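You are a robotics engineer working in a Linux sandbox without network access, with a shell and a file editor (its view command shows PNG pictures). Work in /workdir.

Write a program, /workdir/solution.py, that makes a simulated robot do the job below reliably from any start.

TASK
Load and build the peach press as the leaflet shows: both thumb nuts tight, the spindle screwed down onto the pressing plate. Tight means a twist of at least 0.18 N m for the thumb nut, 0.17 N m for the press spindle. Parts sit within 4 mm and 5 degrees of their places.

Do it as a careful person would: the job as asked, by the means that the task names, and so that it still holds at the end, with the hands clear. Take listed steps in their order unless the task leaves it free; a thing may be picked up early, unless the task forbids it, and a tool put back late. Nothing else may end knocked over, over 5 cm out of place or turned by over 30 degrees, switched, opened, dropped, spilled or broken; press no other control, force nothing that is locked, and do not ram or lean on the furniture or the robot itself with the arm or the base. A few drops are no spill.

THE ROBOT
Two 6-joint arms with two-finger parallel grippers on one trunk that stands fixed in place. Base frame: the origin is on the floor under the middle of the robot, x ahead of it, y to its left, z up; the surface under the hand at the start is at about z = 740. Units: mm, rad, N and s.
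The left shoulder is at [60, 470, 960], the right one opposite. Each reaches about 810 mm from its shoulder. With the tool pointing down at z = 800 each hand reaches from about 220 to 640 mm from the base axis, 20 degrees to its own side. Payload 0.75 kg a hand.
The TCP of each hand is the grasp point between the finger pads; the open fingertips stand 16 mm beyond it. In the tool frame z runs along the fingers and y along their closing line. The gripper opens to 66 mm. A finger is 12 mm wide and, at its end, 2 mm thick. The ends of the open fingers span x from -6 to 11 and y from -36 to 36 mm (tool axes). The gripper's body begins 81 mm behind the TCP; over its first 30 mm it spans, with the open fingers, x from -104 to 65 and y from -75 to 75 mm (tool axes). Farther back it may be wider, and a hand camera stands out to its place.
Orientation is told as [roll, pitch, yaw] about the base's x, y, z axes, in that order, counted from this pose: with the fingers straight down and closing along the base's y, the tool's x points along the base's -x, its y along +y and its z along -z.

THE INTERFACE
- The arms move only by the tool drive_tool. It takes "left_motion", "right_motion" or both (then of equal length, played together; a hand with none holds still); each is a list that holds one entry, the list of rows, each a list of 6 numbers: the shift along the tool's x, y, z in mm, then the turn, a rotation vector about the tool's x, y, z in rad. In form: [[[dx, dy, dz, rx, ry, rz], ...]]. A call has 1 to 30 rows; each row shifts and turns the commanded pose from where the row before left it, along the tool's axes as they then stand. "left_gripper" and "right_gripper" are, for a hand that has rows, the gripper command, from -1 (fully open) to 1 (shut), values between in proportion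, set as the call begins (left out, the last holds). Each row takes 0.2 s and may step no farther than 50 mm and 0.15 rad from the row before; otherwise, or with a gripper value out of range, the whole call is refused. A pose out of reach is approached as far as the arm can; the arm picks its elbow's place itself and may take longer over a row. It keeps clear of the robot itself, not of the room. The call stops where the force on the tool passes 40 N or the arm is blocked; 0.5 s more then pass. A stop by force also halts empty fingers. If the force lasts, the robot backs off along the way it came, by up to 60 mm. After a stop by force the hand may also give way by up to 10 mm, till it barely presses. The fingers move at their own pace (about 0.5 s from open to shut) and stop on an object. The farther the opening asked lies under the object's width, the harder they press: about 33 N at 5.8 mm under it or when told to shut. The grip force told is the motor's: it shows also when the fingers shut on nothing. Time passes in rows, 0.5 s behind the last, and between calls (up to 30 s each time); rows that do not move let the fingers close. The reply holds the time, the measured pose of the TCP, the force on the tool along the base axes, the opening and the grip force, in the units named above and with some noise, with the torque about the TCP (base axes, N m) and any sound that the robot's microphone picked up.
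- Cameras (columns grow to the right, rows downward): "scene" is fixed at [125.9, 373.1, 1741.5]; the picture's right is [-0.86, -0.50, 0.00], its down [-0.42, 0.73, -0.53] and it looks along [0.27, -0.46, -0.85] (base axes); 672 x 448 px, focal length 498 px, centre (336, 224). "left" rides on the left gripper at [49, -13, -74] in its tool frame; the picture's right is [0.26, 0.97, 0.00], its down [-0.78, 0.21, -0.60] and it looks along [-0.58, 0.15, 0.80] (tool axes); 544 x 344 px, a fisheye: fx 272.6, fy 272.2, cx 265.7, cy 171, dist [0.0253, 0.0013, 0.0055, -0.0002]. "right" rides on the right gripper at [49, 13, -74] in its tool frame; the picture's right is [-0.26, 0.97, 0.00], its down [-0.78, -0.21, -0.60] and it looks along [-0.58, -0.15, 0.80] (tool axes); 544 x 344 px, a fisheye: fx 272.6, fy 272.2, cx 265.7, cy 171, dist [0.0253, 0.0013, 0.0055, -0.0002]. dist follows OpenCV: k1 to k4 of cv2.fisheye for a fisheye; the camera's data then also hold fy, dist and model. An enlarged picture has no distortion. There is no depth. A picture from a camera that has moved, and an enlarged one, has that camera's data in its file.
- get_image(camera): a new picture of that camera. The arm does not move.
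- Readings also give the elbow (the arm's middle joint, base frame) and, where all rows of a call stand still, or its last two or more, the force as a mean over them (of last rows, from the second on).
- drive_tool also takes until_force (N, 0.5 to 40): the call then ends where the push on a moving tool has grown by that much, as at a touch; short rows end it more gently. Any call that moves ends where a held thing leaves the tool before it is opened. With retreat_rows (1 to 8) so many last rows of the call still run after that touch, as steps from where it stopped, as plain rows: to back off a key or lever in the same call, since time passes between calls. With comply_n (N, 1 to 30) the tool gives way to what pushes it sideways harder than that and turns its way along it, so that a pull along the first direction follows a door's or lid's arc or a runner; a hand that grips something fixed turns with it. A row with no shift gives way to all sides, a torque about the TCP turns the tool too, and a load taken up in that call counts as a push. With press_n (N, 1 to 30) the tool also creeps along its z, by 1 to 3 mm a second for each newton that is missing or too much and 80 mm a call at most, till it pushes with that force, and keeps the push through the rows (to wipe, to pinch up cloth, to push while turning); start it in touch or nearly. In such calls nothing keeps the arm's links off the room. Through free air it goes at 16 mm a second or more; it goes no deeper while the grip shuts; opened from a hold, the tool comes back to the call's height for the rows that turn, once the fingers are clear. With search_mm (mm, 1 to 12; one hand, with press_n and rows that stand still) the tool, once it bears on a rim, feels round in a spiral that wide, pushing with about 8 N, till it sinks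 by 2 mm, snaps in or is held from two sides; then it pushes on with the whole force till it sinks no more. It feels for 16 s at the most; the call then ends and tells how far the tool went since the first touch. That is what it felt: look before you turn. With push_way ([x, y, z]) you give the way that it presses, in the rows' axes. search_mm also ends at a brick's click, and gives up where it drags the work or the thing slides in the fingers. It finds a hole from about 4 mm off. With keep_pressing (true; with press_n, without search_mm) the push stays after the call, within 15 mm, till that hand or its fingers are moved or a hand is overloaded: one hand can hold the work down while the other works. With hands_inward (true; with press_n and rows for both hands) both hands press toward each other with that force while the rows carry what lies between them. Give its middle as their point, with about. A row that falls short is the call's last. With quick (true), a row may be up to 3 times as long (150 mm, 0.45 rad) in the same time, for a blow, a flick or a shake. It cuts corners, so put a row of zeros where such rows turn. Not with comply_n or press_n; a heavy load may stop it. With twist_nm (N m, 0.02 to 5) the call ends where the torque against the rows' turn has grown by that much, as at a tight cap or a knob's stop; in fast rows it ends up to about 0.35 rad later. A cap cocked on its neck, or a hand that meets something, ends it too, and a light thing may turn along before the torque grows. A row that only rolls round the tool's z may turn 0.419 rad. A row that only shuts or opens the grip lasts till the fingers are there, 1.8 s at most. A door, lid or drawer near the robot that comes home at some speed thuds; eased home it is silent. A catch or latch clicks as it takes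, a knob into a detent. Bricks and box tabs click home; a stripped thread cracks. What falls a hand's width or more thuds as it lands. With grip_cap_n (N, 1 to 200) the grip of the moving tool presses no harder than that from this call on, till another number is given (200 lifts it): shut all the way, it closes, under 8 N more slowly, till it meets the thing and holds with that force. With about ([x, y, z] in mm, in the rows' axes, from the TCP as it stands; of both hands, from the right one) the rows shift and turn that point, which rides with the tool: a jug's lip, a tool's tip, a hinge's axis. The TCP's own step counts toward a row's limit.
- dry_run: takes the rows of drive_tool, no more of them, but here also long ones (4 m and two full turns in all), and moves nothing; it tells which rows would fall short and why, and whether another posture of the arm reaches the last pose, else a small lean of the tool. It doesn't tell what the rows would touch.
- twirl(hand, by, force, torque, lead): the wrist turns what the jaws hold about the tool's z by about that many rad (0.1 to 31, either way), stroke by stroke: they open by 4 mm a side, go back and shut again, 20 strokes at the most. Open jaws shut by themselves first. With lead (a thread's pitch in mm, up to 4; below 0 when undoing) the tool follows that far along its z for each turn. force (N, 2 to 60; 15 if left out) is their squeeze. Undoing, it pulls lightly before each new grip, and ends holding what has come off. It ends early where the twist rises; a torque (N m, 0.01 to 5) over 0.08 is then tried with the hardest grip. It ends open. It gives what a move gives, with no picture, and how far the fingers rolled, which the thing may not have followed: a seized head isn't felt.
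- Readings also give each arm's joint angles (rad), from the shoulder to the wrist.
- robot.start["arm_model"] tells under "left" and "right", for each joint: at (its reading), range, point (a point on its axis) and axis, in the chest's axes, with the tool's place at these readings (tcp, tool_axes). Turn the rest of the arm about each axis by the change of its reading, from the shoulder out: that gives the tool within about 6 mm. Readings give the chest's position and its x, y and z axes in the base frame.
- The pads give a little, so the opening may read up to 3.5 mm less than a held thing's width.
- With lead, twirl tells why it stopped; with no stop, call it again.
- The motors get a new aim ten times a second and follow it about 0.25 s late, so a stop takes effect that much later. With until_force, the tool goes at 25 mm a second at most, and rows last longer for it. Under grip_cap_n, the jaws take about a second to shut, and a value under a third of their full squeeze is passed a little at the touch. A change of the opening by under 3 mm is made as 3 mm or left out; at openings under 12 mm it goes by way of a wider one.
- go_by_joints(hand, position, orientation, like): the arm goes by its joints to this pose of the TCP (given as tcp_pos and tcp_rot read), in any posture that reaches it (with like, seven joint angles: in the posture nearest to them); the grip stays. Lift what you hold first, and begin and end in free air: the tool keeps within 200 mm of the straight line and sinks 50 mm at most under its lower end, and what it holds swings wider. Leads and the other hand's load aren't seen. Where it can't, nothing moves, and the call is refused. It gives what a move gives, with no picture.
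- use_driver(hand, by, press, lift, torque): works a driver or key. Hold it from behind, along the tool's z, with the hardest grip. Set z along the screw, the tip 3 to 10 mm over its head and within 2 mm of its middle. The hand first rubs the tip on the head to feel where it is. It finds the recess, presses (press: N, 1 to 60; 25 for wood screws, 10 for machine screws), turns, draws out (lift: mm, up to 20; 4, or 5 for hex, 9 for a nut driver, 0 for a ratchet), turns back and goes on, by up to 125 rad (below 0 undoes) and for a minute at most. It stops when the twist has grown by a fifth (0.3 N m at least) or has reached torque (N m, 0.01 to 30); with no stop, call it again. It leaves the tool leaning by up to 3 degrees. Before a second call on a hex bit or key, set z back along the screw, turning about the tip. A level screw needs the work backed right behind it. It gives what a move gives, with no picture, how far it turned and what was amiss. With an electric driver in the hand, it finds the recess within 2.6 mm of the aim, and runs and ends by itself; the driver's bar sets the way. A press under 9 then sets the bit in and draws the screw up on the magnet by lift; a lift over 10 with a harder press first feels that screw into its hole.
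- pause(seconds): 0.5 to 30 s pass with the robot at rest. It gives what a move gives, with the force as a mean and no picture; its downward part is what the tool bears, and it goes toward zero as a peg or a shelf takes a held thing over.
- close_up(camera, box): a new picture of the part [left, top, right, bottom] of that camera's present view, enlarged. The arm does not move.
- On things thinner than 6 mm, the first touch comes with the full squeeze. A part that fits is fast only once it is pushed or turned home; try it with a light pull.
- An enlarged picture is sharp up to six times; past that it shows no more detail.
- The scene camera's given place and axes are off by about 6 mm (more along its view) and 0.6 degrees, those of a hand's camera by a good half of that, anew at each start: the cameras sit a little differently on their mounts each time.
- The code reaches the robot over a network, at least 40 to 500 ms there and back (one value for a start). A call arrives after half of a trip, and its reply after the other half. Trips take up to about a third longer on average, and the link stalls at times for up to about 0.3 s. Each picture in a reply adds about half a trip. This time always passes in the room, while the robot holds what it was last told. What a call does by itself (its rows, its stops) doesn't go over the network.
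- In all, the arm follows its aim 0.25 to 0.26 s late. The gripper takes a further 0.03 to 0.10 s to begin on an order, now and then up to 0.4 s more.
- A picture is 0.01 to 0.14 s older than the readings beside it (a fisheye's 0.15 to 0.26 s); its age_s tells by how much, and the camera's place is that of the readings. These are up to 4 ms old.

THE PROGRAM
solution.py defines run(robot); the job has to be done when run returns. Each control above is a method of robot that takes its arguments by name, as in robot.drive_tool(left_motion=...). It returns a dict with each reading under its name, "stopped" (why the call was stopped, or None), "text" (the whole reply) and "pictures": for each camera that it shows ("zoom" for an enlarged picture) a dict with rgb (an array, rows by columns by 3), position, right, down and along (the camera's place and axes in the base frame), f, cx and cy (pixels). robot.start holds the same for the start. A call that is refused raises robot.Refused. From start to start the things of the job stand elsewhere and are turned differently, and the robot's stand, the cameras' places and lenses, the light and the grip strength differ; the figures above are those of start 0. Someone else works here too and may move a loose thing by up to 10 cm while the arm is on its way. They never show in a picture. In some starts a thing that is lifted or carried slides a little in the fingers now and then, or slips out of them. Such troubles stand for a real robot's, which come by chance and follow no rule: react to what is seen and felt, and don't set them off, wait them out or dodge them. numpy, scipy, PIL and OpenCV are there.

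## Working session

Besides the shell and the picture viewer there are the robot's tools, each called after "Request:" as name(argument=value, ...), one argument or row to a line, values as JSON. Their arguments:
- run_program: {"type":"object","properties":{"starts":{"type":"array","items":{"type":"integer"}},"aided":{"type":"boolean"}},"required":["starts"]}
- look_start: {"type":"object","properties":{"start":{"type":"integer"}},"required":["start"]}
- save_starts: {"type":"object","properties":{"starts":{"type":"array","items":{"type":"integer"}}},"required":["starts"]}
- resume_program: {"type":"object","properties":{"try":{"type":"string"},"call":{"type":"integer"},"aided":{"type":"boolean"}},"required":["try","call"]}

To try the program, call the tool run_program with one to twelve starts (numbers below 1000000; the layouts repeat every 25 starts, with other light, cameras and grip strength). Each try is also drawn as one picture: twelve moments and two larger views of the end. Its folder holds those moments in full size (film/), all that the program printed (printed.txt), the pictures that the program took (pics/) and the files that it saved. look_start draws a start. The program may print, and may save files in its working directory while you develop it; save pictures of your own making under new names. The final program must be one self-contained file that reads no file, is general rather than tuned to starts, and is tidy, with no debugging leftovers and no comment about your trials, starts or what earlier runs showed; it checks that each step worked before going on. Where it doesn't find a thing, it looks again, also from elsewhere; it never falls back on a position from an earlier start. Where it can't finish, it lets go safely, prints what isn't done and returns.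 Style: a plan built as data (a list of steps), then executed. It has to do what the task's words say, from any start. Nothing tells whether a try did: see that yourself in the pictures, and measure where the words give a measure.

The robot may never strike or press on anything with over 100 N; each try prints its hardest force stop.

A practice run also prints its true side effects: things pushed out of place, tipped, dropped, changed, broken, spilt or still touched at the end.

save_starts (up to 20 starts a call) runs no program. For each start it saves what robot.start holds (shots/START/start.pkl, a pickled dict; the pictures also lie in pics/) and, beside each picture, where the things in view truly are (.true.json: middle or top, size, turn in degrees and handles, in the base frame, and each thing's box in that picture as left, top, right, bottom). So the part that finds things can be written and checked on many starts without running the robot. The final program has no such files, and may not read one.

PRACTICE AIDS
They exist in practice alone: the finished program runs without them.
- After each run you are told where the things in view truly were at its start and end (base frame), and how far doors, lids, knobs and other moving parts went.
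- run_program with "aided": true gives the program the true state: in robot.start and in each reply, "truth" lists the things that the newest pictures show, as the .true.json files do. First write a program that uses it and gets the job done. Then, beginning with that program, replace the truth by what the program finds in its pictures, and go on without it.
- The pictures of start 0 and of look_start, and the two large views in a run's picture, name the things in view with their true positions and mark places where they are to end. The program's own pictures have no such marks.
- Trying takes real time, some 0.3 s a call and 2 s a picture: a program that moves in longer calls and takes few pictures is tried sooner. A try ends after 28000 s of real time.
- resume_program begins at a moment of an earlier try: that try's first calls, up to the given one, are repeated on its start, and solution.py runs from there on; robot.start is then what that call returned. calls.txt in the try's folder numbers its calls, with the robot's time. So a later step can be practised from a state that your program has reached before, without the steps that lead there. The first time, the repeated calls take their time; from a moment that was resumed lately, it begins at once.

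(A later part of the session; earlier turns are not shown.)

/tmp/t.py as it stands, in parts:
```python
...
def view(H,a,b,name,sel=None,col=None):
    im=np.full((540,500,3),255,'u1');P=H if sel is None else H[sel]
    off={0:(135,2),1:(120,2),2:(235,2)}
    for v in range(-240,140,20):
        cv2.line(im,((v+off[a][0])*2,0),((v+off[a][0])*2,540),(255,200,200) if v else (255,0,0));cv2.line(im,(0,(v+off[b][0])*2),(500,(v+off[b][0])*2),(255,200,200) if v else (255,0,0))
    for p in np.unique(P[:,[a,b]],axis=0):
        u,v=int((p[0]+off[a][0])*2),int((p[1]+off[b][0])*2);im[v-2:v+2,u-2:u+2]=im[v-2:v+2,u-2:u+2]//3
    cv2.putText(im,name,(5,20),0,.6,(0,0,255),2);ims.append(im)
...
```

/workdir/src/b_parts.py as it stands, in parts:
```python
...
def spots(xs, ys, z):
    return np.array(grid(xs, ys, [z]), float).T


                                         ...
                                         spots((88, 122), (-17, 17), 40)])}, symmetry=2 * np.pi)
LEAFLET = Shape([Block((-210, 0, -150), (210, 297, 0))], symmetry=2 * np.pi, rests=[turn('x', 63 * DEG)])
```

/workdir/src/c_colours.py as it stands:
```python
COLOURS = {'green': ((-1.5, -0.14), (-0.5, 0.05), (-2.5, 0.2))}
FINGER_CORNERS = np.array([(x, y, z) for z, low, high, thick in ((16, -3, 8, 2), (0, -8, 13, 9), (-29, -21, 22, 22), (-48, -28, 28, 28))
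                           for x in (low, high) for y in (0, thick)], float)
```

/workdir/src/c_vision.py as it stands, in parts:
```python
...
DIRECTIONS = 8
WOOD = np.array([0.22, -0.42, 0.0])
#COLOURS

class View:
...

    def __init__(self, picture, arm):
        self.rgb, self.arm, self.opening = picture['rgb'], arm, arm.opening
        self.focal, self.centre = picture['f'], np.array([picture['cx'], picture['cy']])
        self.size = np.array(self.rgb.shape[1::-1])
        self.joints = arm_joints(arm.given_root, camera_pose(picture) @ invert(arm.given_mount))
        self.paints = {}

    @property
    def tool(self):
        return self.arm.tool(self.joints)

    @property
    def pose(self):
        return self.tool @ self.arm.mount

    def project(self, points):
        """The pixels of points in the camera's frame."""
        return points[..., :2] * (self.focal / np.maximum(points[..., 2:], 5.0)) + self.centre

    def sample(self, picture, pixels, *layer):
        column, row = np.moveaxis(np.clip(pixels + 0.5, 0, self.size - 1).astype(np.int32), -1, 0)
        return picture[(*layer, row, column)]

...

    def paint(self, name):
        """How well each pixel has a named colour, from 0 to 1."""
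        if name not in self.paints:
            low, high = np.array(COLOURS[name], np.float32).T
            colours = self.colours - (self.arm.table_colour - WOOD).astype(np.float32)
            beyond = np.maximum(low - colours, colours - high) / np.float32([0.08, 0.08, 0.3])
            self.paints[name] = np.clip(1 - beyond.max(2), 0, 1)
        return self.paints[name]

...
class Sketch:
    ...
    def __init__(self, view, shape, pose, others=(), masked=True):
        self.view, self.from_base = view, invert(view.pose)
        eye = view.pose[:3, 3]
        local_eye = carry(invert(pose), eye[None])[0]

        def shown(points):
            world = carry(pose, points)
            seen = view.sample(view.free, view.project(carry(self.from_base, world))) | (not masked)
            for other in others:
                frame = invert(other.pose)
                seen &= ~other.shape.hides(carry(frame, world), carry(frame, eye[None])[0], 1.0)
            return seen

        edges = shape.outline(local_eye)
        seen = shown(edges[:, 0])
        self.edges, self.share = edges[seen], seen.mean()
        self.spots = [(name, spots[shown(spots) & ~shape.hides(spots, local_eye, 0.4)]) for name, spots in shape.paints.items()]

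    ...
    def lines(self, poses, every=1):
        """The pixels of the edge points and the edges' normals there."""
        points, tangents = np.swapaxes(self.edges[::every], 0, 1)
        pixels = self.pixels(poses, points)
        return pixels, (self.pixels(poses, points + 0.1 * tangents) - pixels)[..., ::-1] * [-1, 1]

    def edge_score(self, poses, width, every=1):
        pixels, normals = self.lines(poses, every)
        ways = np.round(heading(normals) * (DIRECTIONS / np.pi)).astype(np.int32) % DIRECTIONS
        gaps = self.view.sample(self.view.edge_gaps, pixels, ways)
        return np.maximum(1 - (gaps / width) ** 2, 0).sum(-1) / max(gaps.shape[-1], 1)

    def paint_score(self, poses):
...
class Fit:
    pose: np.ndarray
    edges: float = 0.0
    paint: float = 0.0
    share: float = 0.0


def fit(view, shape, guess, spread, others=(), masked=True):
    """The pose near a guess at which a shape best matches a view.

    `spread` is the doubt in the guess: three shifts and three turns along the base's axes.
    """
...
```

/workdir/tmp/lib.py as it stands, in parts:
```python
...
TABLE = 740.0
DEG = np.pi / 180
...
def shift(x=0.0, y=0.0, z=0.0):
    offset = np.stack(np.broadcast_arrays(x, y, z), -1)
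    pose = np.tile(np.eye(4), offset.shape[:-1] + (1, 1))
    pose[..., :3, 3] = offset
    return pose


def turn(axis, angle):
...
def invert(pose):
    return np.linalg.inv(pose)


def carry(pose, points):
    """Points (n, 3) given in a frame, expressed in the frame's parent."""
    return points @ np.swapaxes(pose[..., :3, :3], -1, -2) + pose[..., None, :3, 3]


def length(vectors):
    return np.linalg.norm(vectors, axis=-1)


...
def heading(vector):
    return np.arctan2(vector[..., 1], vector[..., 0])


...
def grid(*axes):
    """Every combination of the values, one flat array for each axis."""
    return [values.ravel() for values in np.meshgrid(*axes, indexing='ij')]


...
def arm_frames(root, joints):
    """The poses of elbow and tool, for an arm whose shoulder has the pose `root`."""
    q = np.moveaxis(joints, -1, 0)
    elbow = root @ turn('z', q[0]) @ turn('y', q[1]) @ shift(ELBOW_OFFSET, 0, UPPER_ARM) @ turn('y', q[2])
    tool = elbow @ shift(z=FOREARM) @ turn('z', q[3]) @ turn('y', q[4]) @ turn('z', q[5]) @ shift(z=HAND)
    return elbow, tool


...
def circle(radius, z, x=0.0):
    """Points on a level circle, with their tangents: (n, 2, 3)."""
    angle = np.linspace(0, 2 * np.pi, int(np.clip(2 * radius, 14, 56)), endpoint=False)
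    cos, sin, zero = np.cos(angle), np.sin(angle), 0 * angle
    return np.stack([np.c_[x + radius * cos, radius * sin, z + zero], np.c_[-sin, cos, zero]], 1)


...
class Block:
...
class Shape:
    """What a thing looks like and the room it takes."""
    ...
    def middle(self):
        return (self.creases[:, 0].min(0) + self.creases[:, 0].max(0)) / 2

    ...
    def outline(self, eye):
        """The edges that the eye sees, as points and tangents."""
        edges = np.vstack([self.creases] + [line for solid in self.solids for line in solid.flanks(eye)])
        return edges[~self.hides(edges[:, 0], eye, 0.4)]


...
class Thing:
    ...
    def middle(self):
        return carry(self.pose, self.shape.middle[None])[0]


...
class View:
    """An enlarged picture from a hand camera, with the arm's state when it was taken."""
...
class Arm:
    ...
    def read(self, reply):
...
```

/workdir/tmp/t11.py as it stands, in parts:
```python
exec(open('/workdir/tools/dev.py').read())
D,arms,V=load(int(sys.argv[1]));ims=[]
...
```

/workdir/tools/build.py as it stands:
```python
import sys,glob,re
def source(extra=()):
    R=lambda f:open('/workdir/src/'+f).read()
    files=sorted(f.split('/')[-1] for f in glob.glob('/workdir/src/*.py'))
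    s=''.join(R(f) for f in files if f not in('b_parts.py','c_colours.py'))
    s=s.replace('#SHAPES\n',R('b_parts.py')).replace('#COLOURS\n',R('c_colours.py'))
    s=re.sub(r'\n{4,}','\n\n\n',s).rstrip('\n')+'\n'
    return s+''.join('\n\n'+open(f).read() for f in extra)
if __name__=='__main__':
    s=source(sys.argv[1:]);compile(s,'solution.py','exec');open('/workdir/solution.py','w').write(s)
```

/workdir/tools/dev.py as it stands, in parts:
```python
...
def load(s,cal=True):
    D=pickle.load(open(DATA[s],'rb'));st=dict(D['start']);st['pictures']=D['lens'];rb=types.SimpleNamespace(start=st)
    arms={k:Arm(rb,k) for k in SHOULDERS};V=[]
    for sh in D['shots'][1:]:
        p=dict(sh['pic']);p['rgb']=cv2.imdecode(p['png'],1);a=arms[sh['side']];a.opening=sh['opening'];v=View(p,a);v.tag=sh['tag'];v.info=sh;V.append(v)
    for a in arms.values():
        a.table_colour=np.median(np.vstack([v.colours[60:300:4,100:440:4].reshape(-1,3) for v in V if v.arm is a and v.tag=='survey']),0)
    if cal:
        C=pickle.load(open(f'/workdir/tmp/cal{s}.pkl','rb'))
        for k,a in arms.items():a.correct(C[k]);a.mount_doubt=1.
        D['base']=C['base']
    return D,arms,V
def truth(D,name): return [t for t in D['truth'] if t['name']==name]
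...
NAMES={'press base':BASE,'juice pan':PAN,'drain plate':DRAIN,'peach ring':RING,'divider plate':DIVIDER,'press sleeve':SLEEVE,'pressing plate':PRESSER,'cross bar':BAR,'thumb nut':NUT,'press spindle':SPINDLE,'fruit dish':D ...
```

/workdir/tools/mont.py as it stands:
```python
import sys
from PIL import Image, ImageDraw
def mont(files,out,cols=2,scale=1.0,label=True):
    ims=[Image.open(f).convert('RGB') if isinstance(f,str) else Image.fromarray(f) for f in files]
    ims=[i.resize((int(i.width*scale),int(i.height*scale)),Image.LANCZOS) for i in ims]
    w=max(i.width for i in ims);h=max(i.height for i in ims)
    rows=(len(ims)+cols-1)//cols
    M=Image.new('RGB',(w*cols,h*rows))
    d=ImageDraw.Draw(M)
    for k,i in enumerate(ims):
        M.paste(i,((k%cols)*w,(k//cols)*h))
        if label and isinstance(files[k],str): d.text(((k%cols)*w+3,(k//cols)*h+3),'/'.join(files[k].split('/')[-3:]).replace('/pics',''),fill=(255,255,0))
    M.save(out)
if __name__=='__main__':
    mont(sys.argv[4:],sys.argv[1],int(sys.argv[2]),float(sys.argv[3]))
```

View /workdir/tmp/m.png

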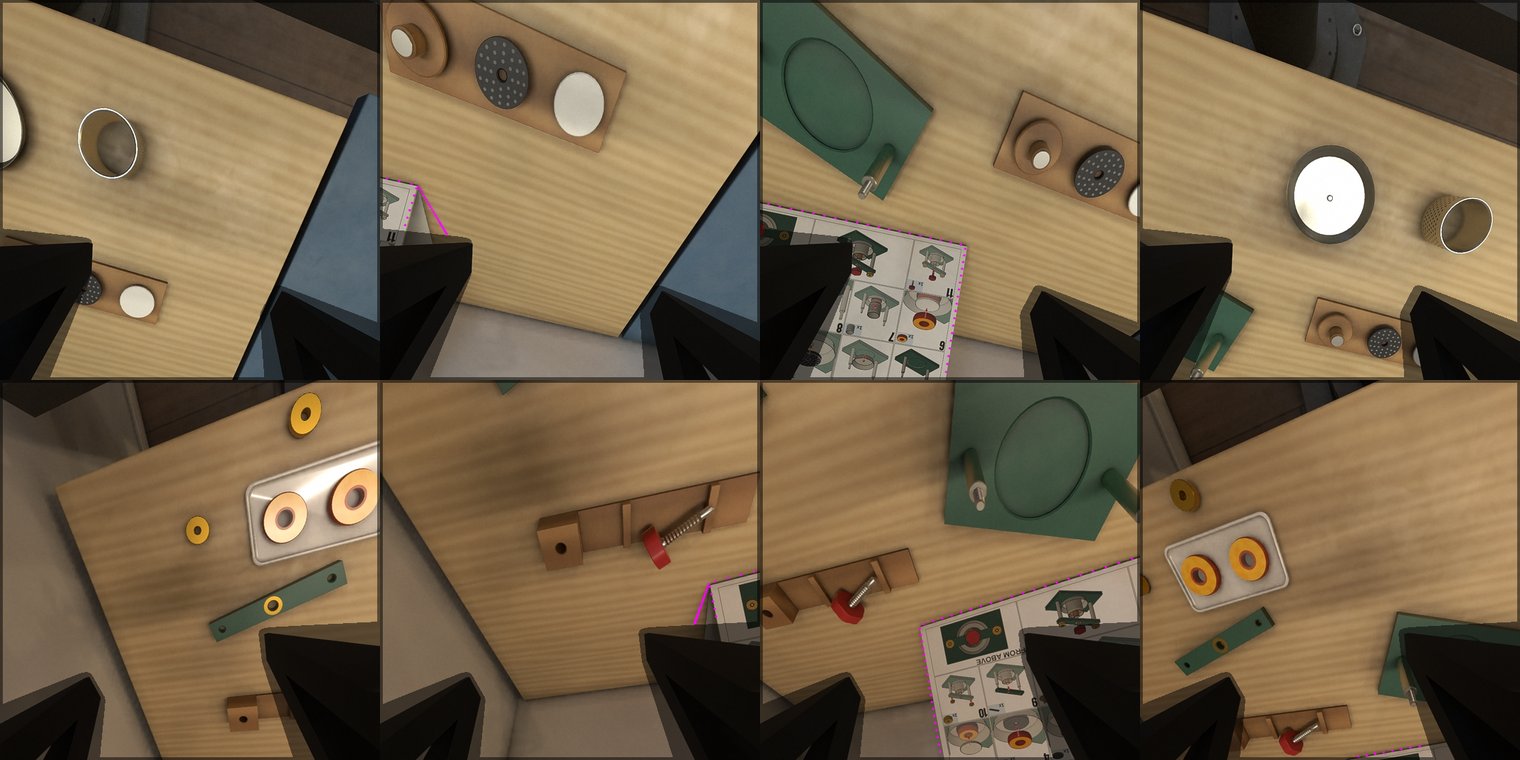

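```bash
cd /workdir && python - <<'E'
f='/workdir/src/c_vision.py';s=open(f).read()
s=s.replace("WOOD = np.array([0.22, -0.42, 0.0])\n","")
s=s.replace("colours = self.colours - (self.arm.table_colour - WOOD).astype(np.float32)","colours = self.colours - self.arm.table_colour")
s=s.replace("np.float32([0.08, 0.08, 0.3])","np.float32([0.05, 0.08, 0.3])")
s=s.replace('''    def project(self, points):''','''    @property
    def eye(self):
        return self.pose[:3, 3]

    def project(self, points):''')
s=s.replace("        eye = view.pose[:3, 3]\n","        eye = view.eye\n")
s=s.replace('''    def paint(self, name):''','''    def edge_match(self, pixels, normals, width):
        """How close each pixel is to an edge across its normal, from 0 to 1."""
        ways = np.round(heading(normals) * (DIRECTIONS / np.pi)).astype(np.int32) % DIRECTIONS
        return np.maximum(1 - (self.sample(self.edge_gaps, pixels, ways) / width) ** 2, 0)

    def paint(self, name):''')
s=s.replace('''        pixels, normals = self.lines(poses, every)
        ways = np.round(heading(normals) * (DIRECTIONS / np.pi)).astype(np.int32) % DIRECTIONS
        gaps = self.view.sample(self.view.edge_gaps, pixels, ways)
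        return np.maximum(1 - (gaps / width) ** 2, 0).sum(-1) / max(gaps.shape[-1], 1)
''','''        matches = self.view.edge_match(*self.lines(poses, every), width)
        return matches.sum(-1) / max(matches.shape[-1], 1)
''')
s=s.replace('''    share: float = 0.0

''','''    share: float = 0.0

    @property
    def merit(self):
        return self.edges * (0.4 + 0.6 * self.paint) * min(1.0, 0.4 + self.share)

''')
s+='''

def table_colour(views):
    """The colour of the wood as a camera shows it; other colours are told from it."""
    colours = np.vstack([view.colours[view.free][::23] for view in views])
    warmth = colours[:, 0] - colours[:, 1]
    return np.median(colours[(warmth > 0.2) & (warmth < 1.0) & (colours[:, 2] > 4.3)], 0)


def likely_poses(view, shape, low, high, count):
    """The poses on a patch of the table at which the colours and upper edges of a shape suit a view best."""
    spacing = np.clip(shape.radius / 10, 2.0, 14.0)
    places = shift(*grid(*(np.arange(a, b, spacing) for a, b in zip(low, high))), TABLE)[:, :3, 3]
    to_camera = invert(view.pose)
    seen = carry(to_camera, places)
    margin = view.focal * (0.5 * shape.radius + 15) / np.maximum(seen[:, 2:], 20)
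    inside = (seen[:, 2] > 30) & (np.abs(view.project(seen) - view.size / 2) < view.size / 2 + margin).all(1)
    places, seen, found = places[inside], seen[inside].astype(np.float32), []

    def pixels(chosen, pose, points):
        return view.project(seen[chosen, None] + (carry(pose, points) @ to_camera[:3, :3].T).astype(np.float32))

    def mean(values, where):
        shown = view.sample(view.free, where)
        return (values * shown).sum(1) / np.maximum(shown.sum(1), 0.45 * shown.shape[1])

    for rest in shape.rests if len(places) else ():
        edges = shape.outline(carry(invert(rest), np.array([[0, 0, 3000.0]]))[0])
        points, tangents = np.swapaxes(edges[::len(edges) // 70 + 1], 0, 1)
        for pose in turn('z', np.arange(0, shape.symmetry + 1e-3, 1.3 * spacing / shape.radius)) @ rest:
            chosen, paint = np.arange(len(places)), np.ones(len(places))
            for name, marks in shape.paints.items():
                where = pixels(chosen, pose, marks)
                paint = paint * mean(view.sample(view.paint(name), where), where)
                best = np.argsort(-paint)[:300 if shape.symmetry else 4000]
                chosen, paint = chosen[best], paint[best]
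            where = pixels(chosen, pose, points)
            normals = (pixels(chosen, pose, points + 0.3 * tangents) - where)[..., ::-1] * [-1, 1]
            width = 1 + 0.9 * spacing * view.focal / seen[chosen, 2:]
            score = mean(view.edge_match(where, normals, width), where) * (0.15 + 0.85 * paint)
            found += [(score[i], shift(*places[chosen[i]]) @ pose) for i in np.argsort(-score)[:6 if shape.symmetry else 80]]
    distinct = []
    for score, pose in sorted(found, key=lambda entry: -entry[0]):
        if len(distinct) < count and all(length(pose[:3, 3] - other[:3, 3]) > 4 * spacing for _, other in distinct):
            distinct.append((score, pose))
    return distinct
'''
open(f,'w').write(s)
open('/workdir/src/c_colours.py','w').write('''# The ranges of redness, blueness and brightness, counted from those of the table.
COLOURS = {'green': ((-0.9, -0.28), (0.0, 0.25), (-1.4, 0.1)),
           'white': ((-0.3, -0.09), (0.17, 0.45), (-0.15, 1.0)),
           'grey': ((-0.3, -0.09), (0.17, 0.45), (-0.7, 1.0)),
           'slate': ((-0.22, -0.07), (0.15, 0.35), (-1.8, -0.55)),
           'peach': ((-0.05, 0.3), (-1.7, -0.3), (-0.3, 0.9)),
           'brass': ((-0.15, 0.22), (-1.4, -0.35), (-0.9, 0.7)),
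           'red': ((0.55, 1.5), (-0.25, 0.3), (-1.4, 0.3)),
           'brown': ((0.08, 0.22), (-0.22, 0.05), (-0.8, 0.15))}
FINGER_CORNERS = np.array([(x, y, z) for z, low, high, thick in ((16, -3, 8, 2), (0, -8, 13, 9), (-29, -21, 22, 22),
                                                                 (-48, -28, 28, 28))
                           for x in (low, high) for y in (0, thick)], float)
''')
f='/workdir/src/b_parts.py';s=open(f).read()
s=s.replace("LEAFLET = Shape([Block((-210, 0, -150), (210, 297, 0))], symmetry=2 * np.pi, rests=[turn('x', 63 * DEG)])",
"""LEAFLET = Shape([Block((-210, 0, -2), (210, 297, 0))], paints={'grey': spots(range(-200, 201, 40), range(9, 297, 40), 0)},
                symmetry=2 * np.pi, rests=[turn('x', 63 * DEG)])""")
open(f,'w').write(s)
f='/workdir/tools/dev.py';s=open(f).read()
s=s.replace("a.table_colour=np.median(np.vstack([v.colours[60:300:4,100:440:4].reshape(-1,3) for v in V if v.arm is a and v.tag=='survey']),0)","a.table_colour=table_colour([v for v in V if v.arm is a and v.tag=='survey'])")
open(f,'w').write(s)
E
cat > tmp/t12.py <<'E'
exec(open('/workdir/tools/dev.py').read())
for s in map(int,sys.argv[1:]):
    D,arms,V=load(s);V=[v for v in V if v.tag=='survey'];o=[]
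    for n,sh in NAMES.items():
        t0=time.time();T=[np.array(t['centre']) for t in truth(D,n)]
        if not T:continue
        C=sorted([(sc,i,P) for i,v in enumerate(V) for sc,P in likely_poses(v,sh,(130,-820),(1020,680),3)],key=lambda c:-c[0])
        err=[min(length((carry(P,sh.middle[None])[0]-c)[:2]) for c in T) for sc,i,P in C]
        lim=45 if sh is LEAFLET else 20
        good=[round(c[0],2) for c,e in zip(C,err) if e<lim];bad=[round(c[0],2) for c,e in zip(C,err) if e>=lim]
        o.append(f"{n.split()[0 if 'plate' in n else -1]} {' '.join(map(str,good[:2*len(T)]))}|{bad[0] if bad else ''} {time.time()-t0:.0f}s")
    print(s,'; '.join(o),flush=True)
E
(python tmp/t12.py 0 3 4 6 10 12 > tmp/a.txt &  python tmp/t12.py 13 14 16 17 18 > tmp/b.txt; wait; cat tmp/a.txt tmp/b.txt)
```

```text
0 base 0.88 0.86|0.43 4s; pan 0.95 0.89|0.63 1s; drain 0.7 0.66|0.69 5s; ring 0.95 0.86 0.77 0.72|0.41 2s; divider 0.85 0.85|0.76 4s; sleeve 0.96 0.87|0.75 4s; pressing 0.6 0.6|0.58 3s; bar 0.92 0.85|0.62 5s; nut 0.77 0.76 0.76 0.73|0.56 4s; spindle |0.21 3s; dish 0.79 0.77|0.88 4s; plate 0.91 0.87|0.79 3s; rest 0.67 0.66|0.76 6s; leaflet 0.61|0.76 35s
3 base 0.8 0.74|0.42 3s; pan 0.98|0.55 1s; drain 0.78 0.74|0.36 2s; ring 0.92 0.83 0.83 0.39|0.42 2s; divider 0.9 0.88|0.72 3s; sleeve 0.91 0.88|0.88 2s; pressing 0.88 0.85|0.37 2s; bar 0.81 0.76|0.49 2s; nut 0.81 0.81 0.71 0.67 0.44 0.39 0.33 0.31|0.52 2s; spindle |0.22 2s; dish 0.89 0.84|0.83 2s; plate 0.89 0.79|0.83 1s; rest 0.81 0.74|0.66 3s; leaflet 0.74|0.72 20s
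4 base 0.85 0.75|0.46 3s; pan 0.93 0.88|0.66 1s; drain 0.86 0.82|0.42 2s; ring 0.9 0.84 0.72 0.2|0.45 2s; divider 0.93 0.93|0.53 2s; sleeve 0.93 0.58|0.82 2s; pressing 0.91 0.84|0.32 2s; bar 0.88 0.85|0.64 3s; nut 0.91 0.79 0.78 0.37|0.54 3s; spindle |0.25 2s; dish 0.86 0.86|0.87 2s; plate 0.89 0.88|0.79 2s; rest 0.7 0.66|0.64 4s; leaflet 0.64|0.79 19s
6 base 0.84 0.82|0.53 3s; pan 0.97 0.92|0.7 1s; drain 0.74 0.69|0.44 2s; ring 0.96 0.92 0.45 0.22|0.47 2s; divider 0.93 0.89|0.57 2s; sleeve 0.92 0.84|0.75 2s; pressing 0.83 0.83|0.35 1s; bar 0.95 0.93|0.62 2s; nut 0.86 0.85 0.7 0.3|0.53 2s; spindle 0.55 0.55|0.25 2s; dish 0.84 0.81|0.86 2s; plate 0.9 0.77|0.86 1s; rest 0.85 0.77|0.68 3s; leaflet |0.91 21s
10 base 0.7|0.44 3s; pan |0.89 1s; drain 0.82 0.72|0.76 3s; ring 0.94 0.87 0.7 0.54|0.31 2s; divider 0.85 0.72|0.7 3s; sleeve 0.9|0.84 2s; pressing |0.83 2s; bar 0.87 0.81|0.56 2s; nut 0.89 0.83 0.82 0.73|0.48 1s; spindle |0.36 2s; dish 0.95 0.89|0.95 2s; plate 0.76|0.83 2s; rest 0.92 0.84|0.63 3s; leaflet 0.73|0.59 19s
12 base 0.74|0.48 3s; pan 0.93 0.89|0.65 1s; drain 0.78 0.77|0.46 2s; ring 0.91 0.8 0.67 0.21|0.47 1s; divider 0.91 0.84|0.56 2s; sleeve 0.92 0.89|0.79 2s; pressing 0.75 0.64|0.33 2s; bar 0.91 0.56|0.5 2s; nut 0.78 0.76 0.73 0.73|0.4 2s; spindle 0.21 0.2|0.28 2s; dish 0.84 0.79|0.92 2s; plate 0.85 0.79|0.78 2s; rest 0.9 0.77|0.69 3s; leaflet 0.69|0.76 18s
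13 base 0.93 0.84|0.41 3s; pan 0.92 0.82|0.56 1s; drain 0.75 0.73|0.43 2s; ring 0.94 0.86 0.51 0.5|0.44 2s; divider 0.9 0.89|0.47 3s; sleeve 0.93 0.87|0.71 2s; pressing 0.66 0.64|0.4 2s; bar 0.9 0.79|0.72 3s; nut 0.84 0.82 0.81 0.78|0.48 3s; spindle |0.26 2s; dish 0.88 0.8|0.87 2s; plate 0.77 0.76|0.8 1s; rest 0.77 0.76|0.61 4s; leaflet 0.7|0.7 22s
14 base 0.77 0.74|0.47 3s; pan 0.95 0.39|0.65 1s; drain 0.86 0.79|0.49 2s; ring 0.9 0.84 0.21|0.51 2s; divider 0.94 0.93|0.48 3s; sleeve 0.94 0.85|0.71 2s; pressing 0.78 0.77|0.28 2s; bar 0.98 0.93|0.57 3s; nut 0.92 0.82 0.74 0.33|0.54 2s; spindle |0.27 2s; dish 0.88 0.81|0.88 1s; plate 0.88 0.86|0.79 1s; rest 0.88 0.76|0.72 3s; leaflet 0.68|0.68 19s
16 base 0.91 0.85|0.47 3s; pan 0.96 0.91|0.77 1s; drain 0.8 0.8|0.42 2s; ring 0.91 0.87 0.52 0.42|0.37 1s; divider 0.87 0.85|0.49 2s; sleeve 0.91 0.86|0.72 2s; pressing 0.73 0.71|0.22 2s; bar 0.97 0.8|0.62 2s; nut 0.85 0.77 0.76 0.33|0.54 2s; spindle |0.37 2s; dish 0.84 0.81|0.86 2s; plate 0.85 0.78|0.69 2s; rest 0.95 0.94|0.91 3s; leaflet |0.73 22s
17 base 0.97|0.58 3s; pan 0.89|0.73 1s; drain 0.91 0.82|0.58 3s; ring 0.93 0.85 0.13|0.8 2s; divider 0.9 0.85|0.65 3s; sleeve 0.9 0.85|0.72 2s; pressing 0.88 0.87|0.31 2s; bar 0.9|0.54 2s; nut |0.75 2s; spindle 0.26 0.24|0.2 2s; dish 0.85 0.7|0.88 1s; plate 0.88 0.67|0.78 2s; rest 0.73|0.63 3s; leaflet |0.8 18s
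18 base 0.87 0.84|0.5 4s; pan 0.95 0.92|0.52 1s; drain 0.86 0.77|0.55 3s; ring 0.92 0.86 0.63 0.22|0.37 2s; divider 0.87 0.85|0.52 2s; sleeve 0.86 0.86|0.82 1s; pressing 0.82 0.74|0.23 2s; bar 0.82 0.64|0.62 2s; nut 0.74 0.64 0.6 0.3|0.59 2s; spindle |0.28 2s; dish 0.9 0.88|0.86 2s; plate 0.76 0.68|0.67 2s; rest 0.94 0.9|0.71 3s; leaflet |0.71 23s
```

```bash
cd /workdir && cat > tmp/t11.py <<'E'
exec(open('/workdir/tools/dev.py').read())
ims=[]
for s,ix in((10,(0,1,2,3)),(17,(4,5,6,7))):
  D,arms,V=load(s);V=[v for v in V if v.tag=='survey']
  print([(t['name'],t['centre']) for t in D['truth'] if t['name'] in('juice pan','pressing plate','thumb nut')])
  for i in ix:
        v=V[i];im=v.rgb.copy();im[~v.free]//=2
        for t in D['truth']:
            u=v.project(carry(invert(v.pose),np.array([t['centre']])))[0]
            if abs(u).max()<900:cv2.circle(im,(int(u[0]),int(u[1])),4,(255,0,255),-1)
        ims.append(im)
mont(ims,'tmp/m.png',4,.6)
E
python tmp/t11.py
```

```text
[('juice pan', [280.0, 102.0, 753.0]), ('pressing plate', [478.0, 182.0, 779.0]), ('thumb nut', [506.0, -306.0, 748.0]), ('thumb nut', [414.0, -308.0, 748.0])]
[('juice pan', [300.0, 84.0, 753.0]), ('pressing plate', [500.0, 150.0, 779.0]), ('thumb nut', [309.0, -147.0, 748.0]), ('thumb nut', [375.0, -127.0, 748.0])]
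```

View /workdir/tmp/m.png

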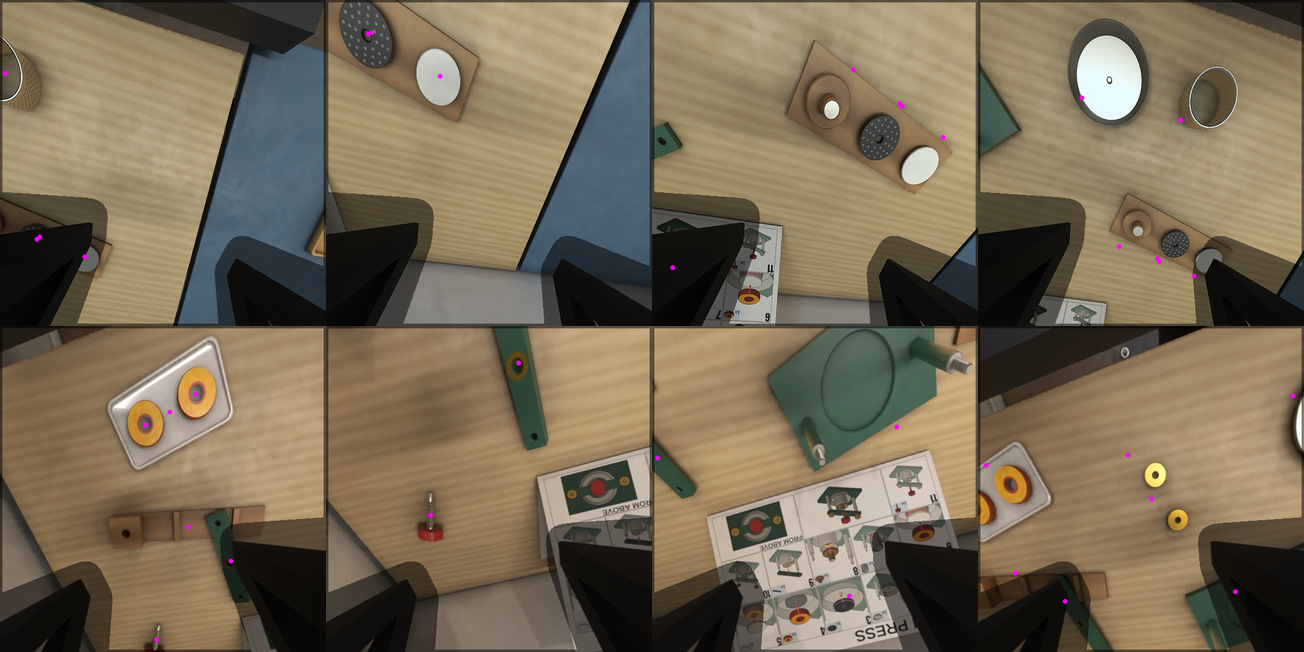

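```bash
cd /workdir && cat > tmp/t11.py <<'E'
exec(open('/workdir/tools/dev.py').read())
for s in(10,17,14):
  D,arms,V=load(s);V=[v for v in V if v.tag=='survey']
  for v in V:
    if (v.arm.side=='left')==(s!=17):print(s,v.arm.side,v.joints,arm_frames(v.arm.given_root,v.joints)[1][:3,3],v.info['pic'].get('age_s'))
  print({k:a.offsets/DEG for k,a in arms.items()})
E
python tmp/t11.py; sed -n 1,30p runs/014_start10/calls.txt | cut -c1-200; ls runs/014_start10
```

```text
10 left [-0.12 -0.06  1.52 -0.01  1.79 -0.12] [ 375.46  429.24 1099.52] 0.193
10 left [-0.17  0.17  1.24  0.05  1.45 -0.18] [ 517.03  399.22 1100.37] 0.21
10 left [-0.72  0.76  0.3   0.18  1.88 -0.65] [ 494.58  130.73 1092.39] 0.196
10 left [-0.74  0.48  0.82 -0.11  1.99 -0.78] [ 379.08  151.03 1082.58] 0.213
{'left': array([-1.53, -0.28,  0.26,  4.01,  2.87,  3.15]), 'right': array([-0.76, -0.  ,  0.29,  1.92,  2.08,  0.98])}
17 right [ 0.11 -0.05  1.53  0.01  1.79  0.12] [ 375.77 -430.66 1091.13] 0.209
17 right [ 0.16  0.19  1.25 -0.04  1.45  0.16] [ 518.78 -404.82 1089.1 ] 0.213
17 right [ 0.7   0.78  0.3  -0.17  1.88  0.63] [ 505.6  -140.44 1076.7 ] 0.207
17 right [0.73 0.44 0.87 0.1  1.94 0.77] [ 381.34 -154.65 1084.96] 0.21
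{'left': array([-0.34,  0.06, -0.02,  0.66,  0.56, -0.79]), 'right': array([-0.21, -0.1 , -0.48,  0.7 , -2.59, -0.78])}
14 left [-0.11 -0.05  1.52 -0.01  1.8  -0.11] [ 376.15  430.87 1093.75] 0.211
14 left [-0.17  0.18  1.26  0.04  1.45 -0.16] [ 515.43  402.05 1089.15] 0.222
14 left [-0.72  0.75  0.33  0.18  1.87 -0.65] [ 497.53  133.68 1087.09] 0.19
14 left [-0.74  0.47  0.87 -0.1   1.95 -0.76] [ 381.75  152.37 1072.06] 0.214
{'left': array([ 0.28,  0.37, -0.49, -0.57, -0.97, -0.42]), 'right': array([ 2.12, -0.1 , -0.66, -6.47, -0.62,  0.83])}
1 1.0 s go_by_joints
2 4.7 s drive_tool
3 5.8 s go_by_joints
4 7.6 s drive_tool
5 8.0 s close_up
6 9.8 s drive_tool
7 10.2 s close_up
8 12.6 s drive_tool
9 13.0 s close_up
10 16.0 s drive_tool
11 16.4 s close_up
12 19.1 s drive_tool
13 19.5 s close_up
14 21.9 s drive_tool
15 23.9 s drive_tool
16 24.3 s close_up
17 26.7 s drive_tool
18 27.1 s close_up
19 29.3 s drive_tool
20 31.2 s drive_tool
21 32.8 s drive_tool
22 33.2 s close_up
23 35.4 s drive_tool
24 35.8 s close_up
25 38.8 s drive_tool
26 39.2 s close_up
27 41.4 s drive_tool
28 41.9 s close_up
29 44.2 s drive_tool
30 46.2 s drive_tool
calls.txt
data.pkl
film
film.png
pics
printed.txt
solution.py
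```

```bash
cd /workdir && cat > solution.py <<'E'
import numpy as np, cv2
def run(robot):
    print({k:v for k,v in robot.start.items() if k.startswith('left')})
    for i in range(2):
        r=robot.close_up(camera='left',box=[116,0,416,110]);print(r['left_joint angles'] if 'left_joint angles' in r else list(r),r['pictures']['zoom']['position'])
        r=robot.pause(seconds=1);print(r['left_joint angles'],r['left_tcp_pos'])
E
```

```text
(no output)
```

Request:
resume_program(
  try="014_start10",
  call=12,
  aided=true,
)

```text
start 10: the program ran to its end; ended at 24 s after 4 calls; force stops 0; side effects: none; picture: runs/015_start10/film.png
truly, at the start (base frame, mm): press base middle [329.0, -138.0, 811.0], turned -143.0 degrees; juice pan middle [280.0, 102.0, 753.0], turned 177.0 degrees; drain plate middle [502.0, 264.0, 764.0], turned -106.0 degrees; press sleeve middle [278.0, 243.0, 773.0], turned -175.0 degrees; peach ring middle [296.0, -369.0, 752.0], turned -88.0 degrees; divider plate middle [525.0, 346.0, 762.0], turned -106.0 degrees; peach ring middle [298.0, -445.0, 752.0], turned -88.0 degrees; pressing plate middle [478.0, 182.0, 779.0], turned -106.0 degrees; cross bar middle [606.0, -96.0, 748.0], turned 119.0 degrees; thumb nut middle [506.0, -306.0, 748.0], turned 48.0 degrees; thumb nut middle [414.0, -308.0, 748.0], turned 8.0 degrees; press spindle middle [605.0, -366.0, 758.0], turned 52.0 degrees; fruit dish middle [297.0, -407.0, 744.0], turned -88.0 degrees; spindle rest middle [600.0, -315.0, 760.0], turned -79.0 degrees; plate board middle [502.0, 264.0, 750.0], turned -106.0 degrees; leaflet middle [781.0, -60.0, 873.0], turned -90.0 degrees
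truly, at the end (base frame, mm): press base middle [329.0, -138.0, 811.0], turned -143.0 degrees; juice pan middle [280.0, 102.0, 753.0], turned 177.0 degrees; drain plate middle [502.0, 264.0, 764.0], turned -106.0 degrees; press sleeve middle [278.0, 243.0, 773.0], turned -175.0 degrees; peach ring middle [296.0, -369.0, 752.0], turned -88.0 degrees; divider plate middle [525.0, 346.0, 762.0], turned -106.0 degrees; peach ring middle [298.0, -445.0, 752.0], turned -88.0 degrees; pressing plate middle [478.0, 182.0, 779.0], turned -106.0 degrees; cross bar middle [606.0, -96.0, 748.0], turned 119.0 degrees; thumb nut middle [506.0, -306.0, 748.0], turned 48.0 degrees; thumb nut middle [414.0, -308.0, 748.0], turned 8.0 degrees; press spindle middle [605.0, -366.0, 758.0], turned 52.0 degrees; fruit dish middle [297.0, -407.0, 744.0], turned -88.0 degrees; plate board middle [502.0, 264.0, 750.0], turned -106.0 degrees; spindle rest middle [600.0, -315.0, 760.0], turned -79.0 degrees
{'left_tcp_pos': [379.1, 152.0, 1078.4], 'left_tcp_rot': [0.04, 0.188, 0.007], 'left_ft_force': [12.0, -12.0, 6.7], 'left_ft_torque': [0.16, 0.07, -0.05], 'left_opening': 66.0, 'left_grasp_force': 0.0, 'left_joint angles': [0.74, 0.487, 0.0, 0.822, 0.108, 1.997, 0.778], 'left_elbow': [203.1, 340.0, 1196.9], "left joints allow a turn about the tool's z of": [3.84, -2.269]}
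['stopped', 'text', '1.41 times; it has an f, cx and cy of its own', 'truth', 'pictures'] [ 344.8  134.9 1163.9]
[0.74, 0.476, 0.0, 0.833, 0.108, 1.986, 0.778] [378.5, 152.1, 1080.4]
['stopped', 'text', '1.41 times; it has an f, cx and cy of its own', 'truth', 'pictures'] [ 344.2  135.5 1162.2]
[0.74, 0.475, 0.0, 0.834, 0.108, 1.986, 0.778] [378.2, 152.2, 1080.6]
```

```bash
cd /workdir && ls runs/015_start10/pics; cat > tmp/t11.py <<'E'
exec(open('/workdir/tools/dev.py').read())
import json
D,arms,V=load(10);V=[v for v in V if v.tag=='survey'];VV=[V[3]]
for f in sorted(glob.glob('runs/015_start10/pics/*zoom*.png')):
    p=json.load(open(f[:-4]+'.json'));p['rgb']=cv2.imread(f)[...,::-1].copy();VV.append(View(p,arms['left']))
ims=[]
for v in VV:
        im=v.rgb.copy();print(v.joints)
        for t in D['truth']:
            u=v.project(carry(invert(v.pose),np.array([t['centre']])))[0]
            if abs(u).max()<900:cv2.circle(im,(int(u[0]),int(u[1])),4,(255,0,255),-1)
        ims.append(im)
mont(ims,'tmp/m.png',4,.55)
E
python tmp/t11.py
```

```text
017_zoom.json
017_zoom.png
019_zoom.json
019_zoom.png
[-0.74  0.48  0.82 -0.11  1.99 -0.78]
[-0.74  0.48  0.82 -0.11  1.99 -0.78]
[-0.74  0.47  0.83 -0.11  1.99 -0.78]
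```

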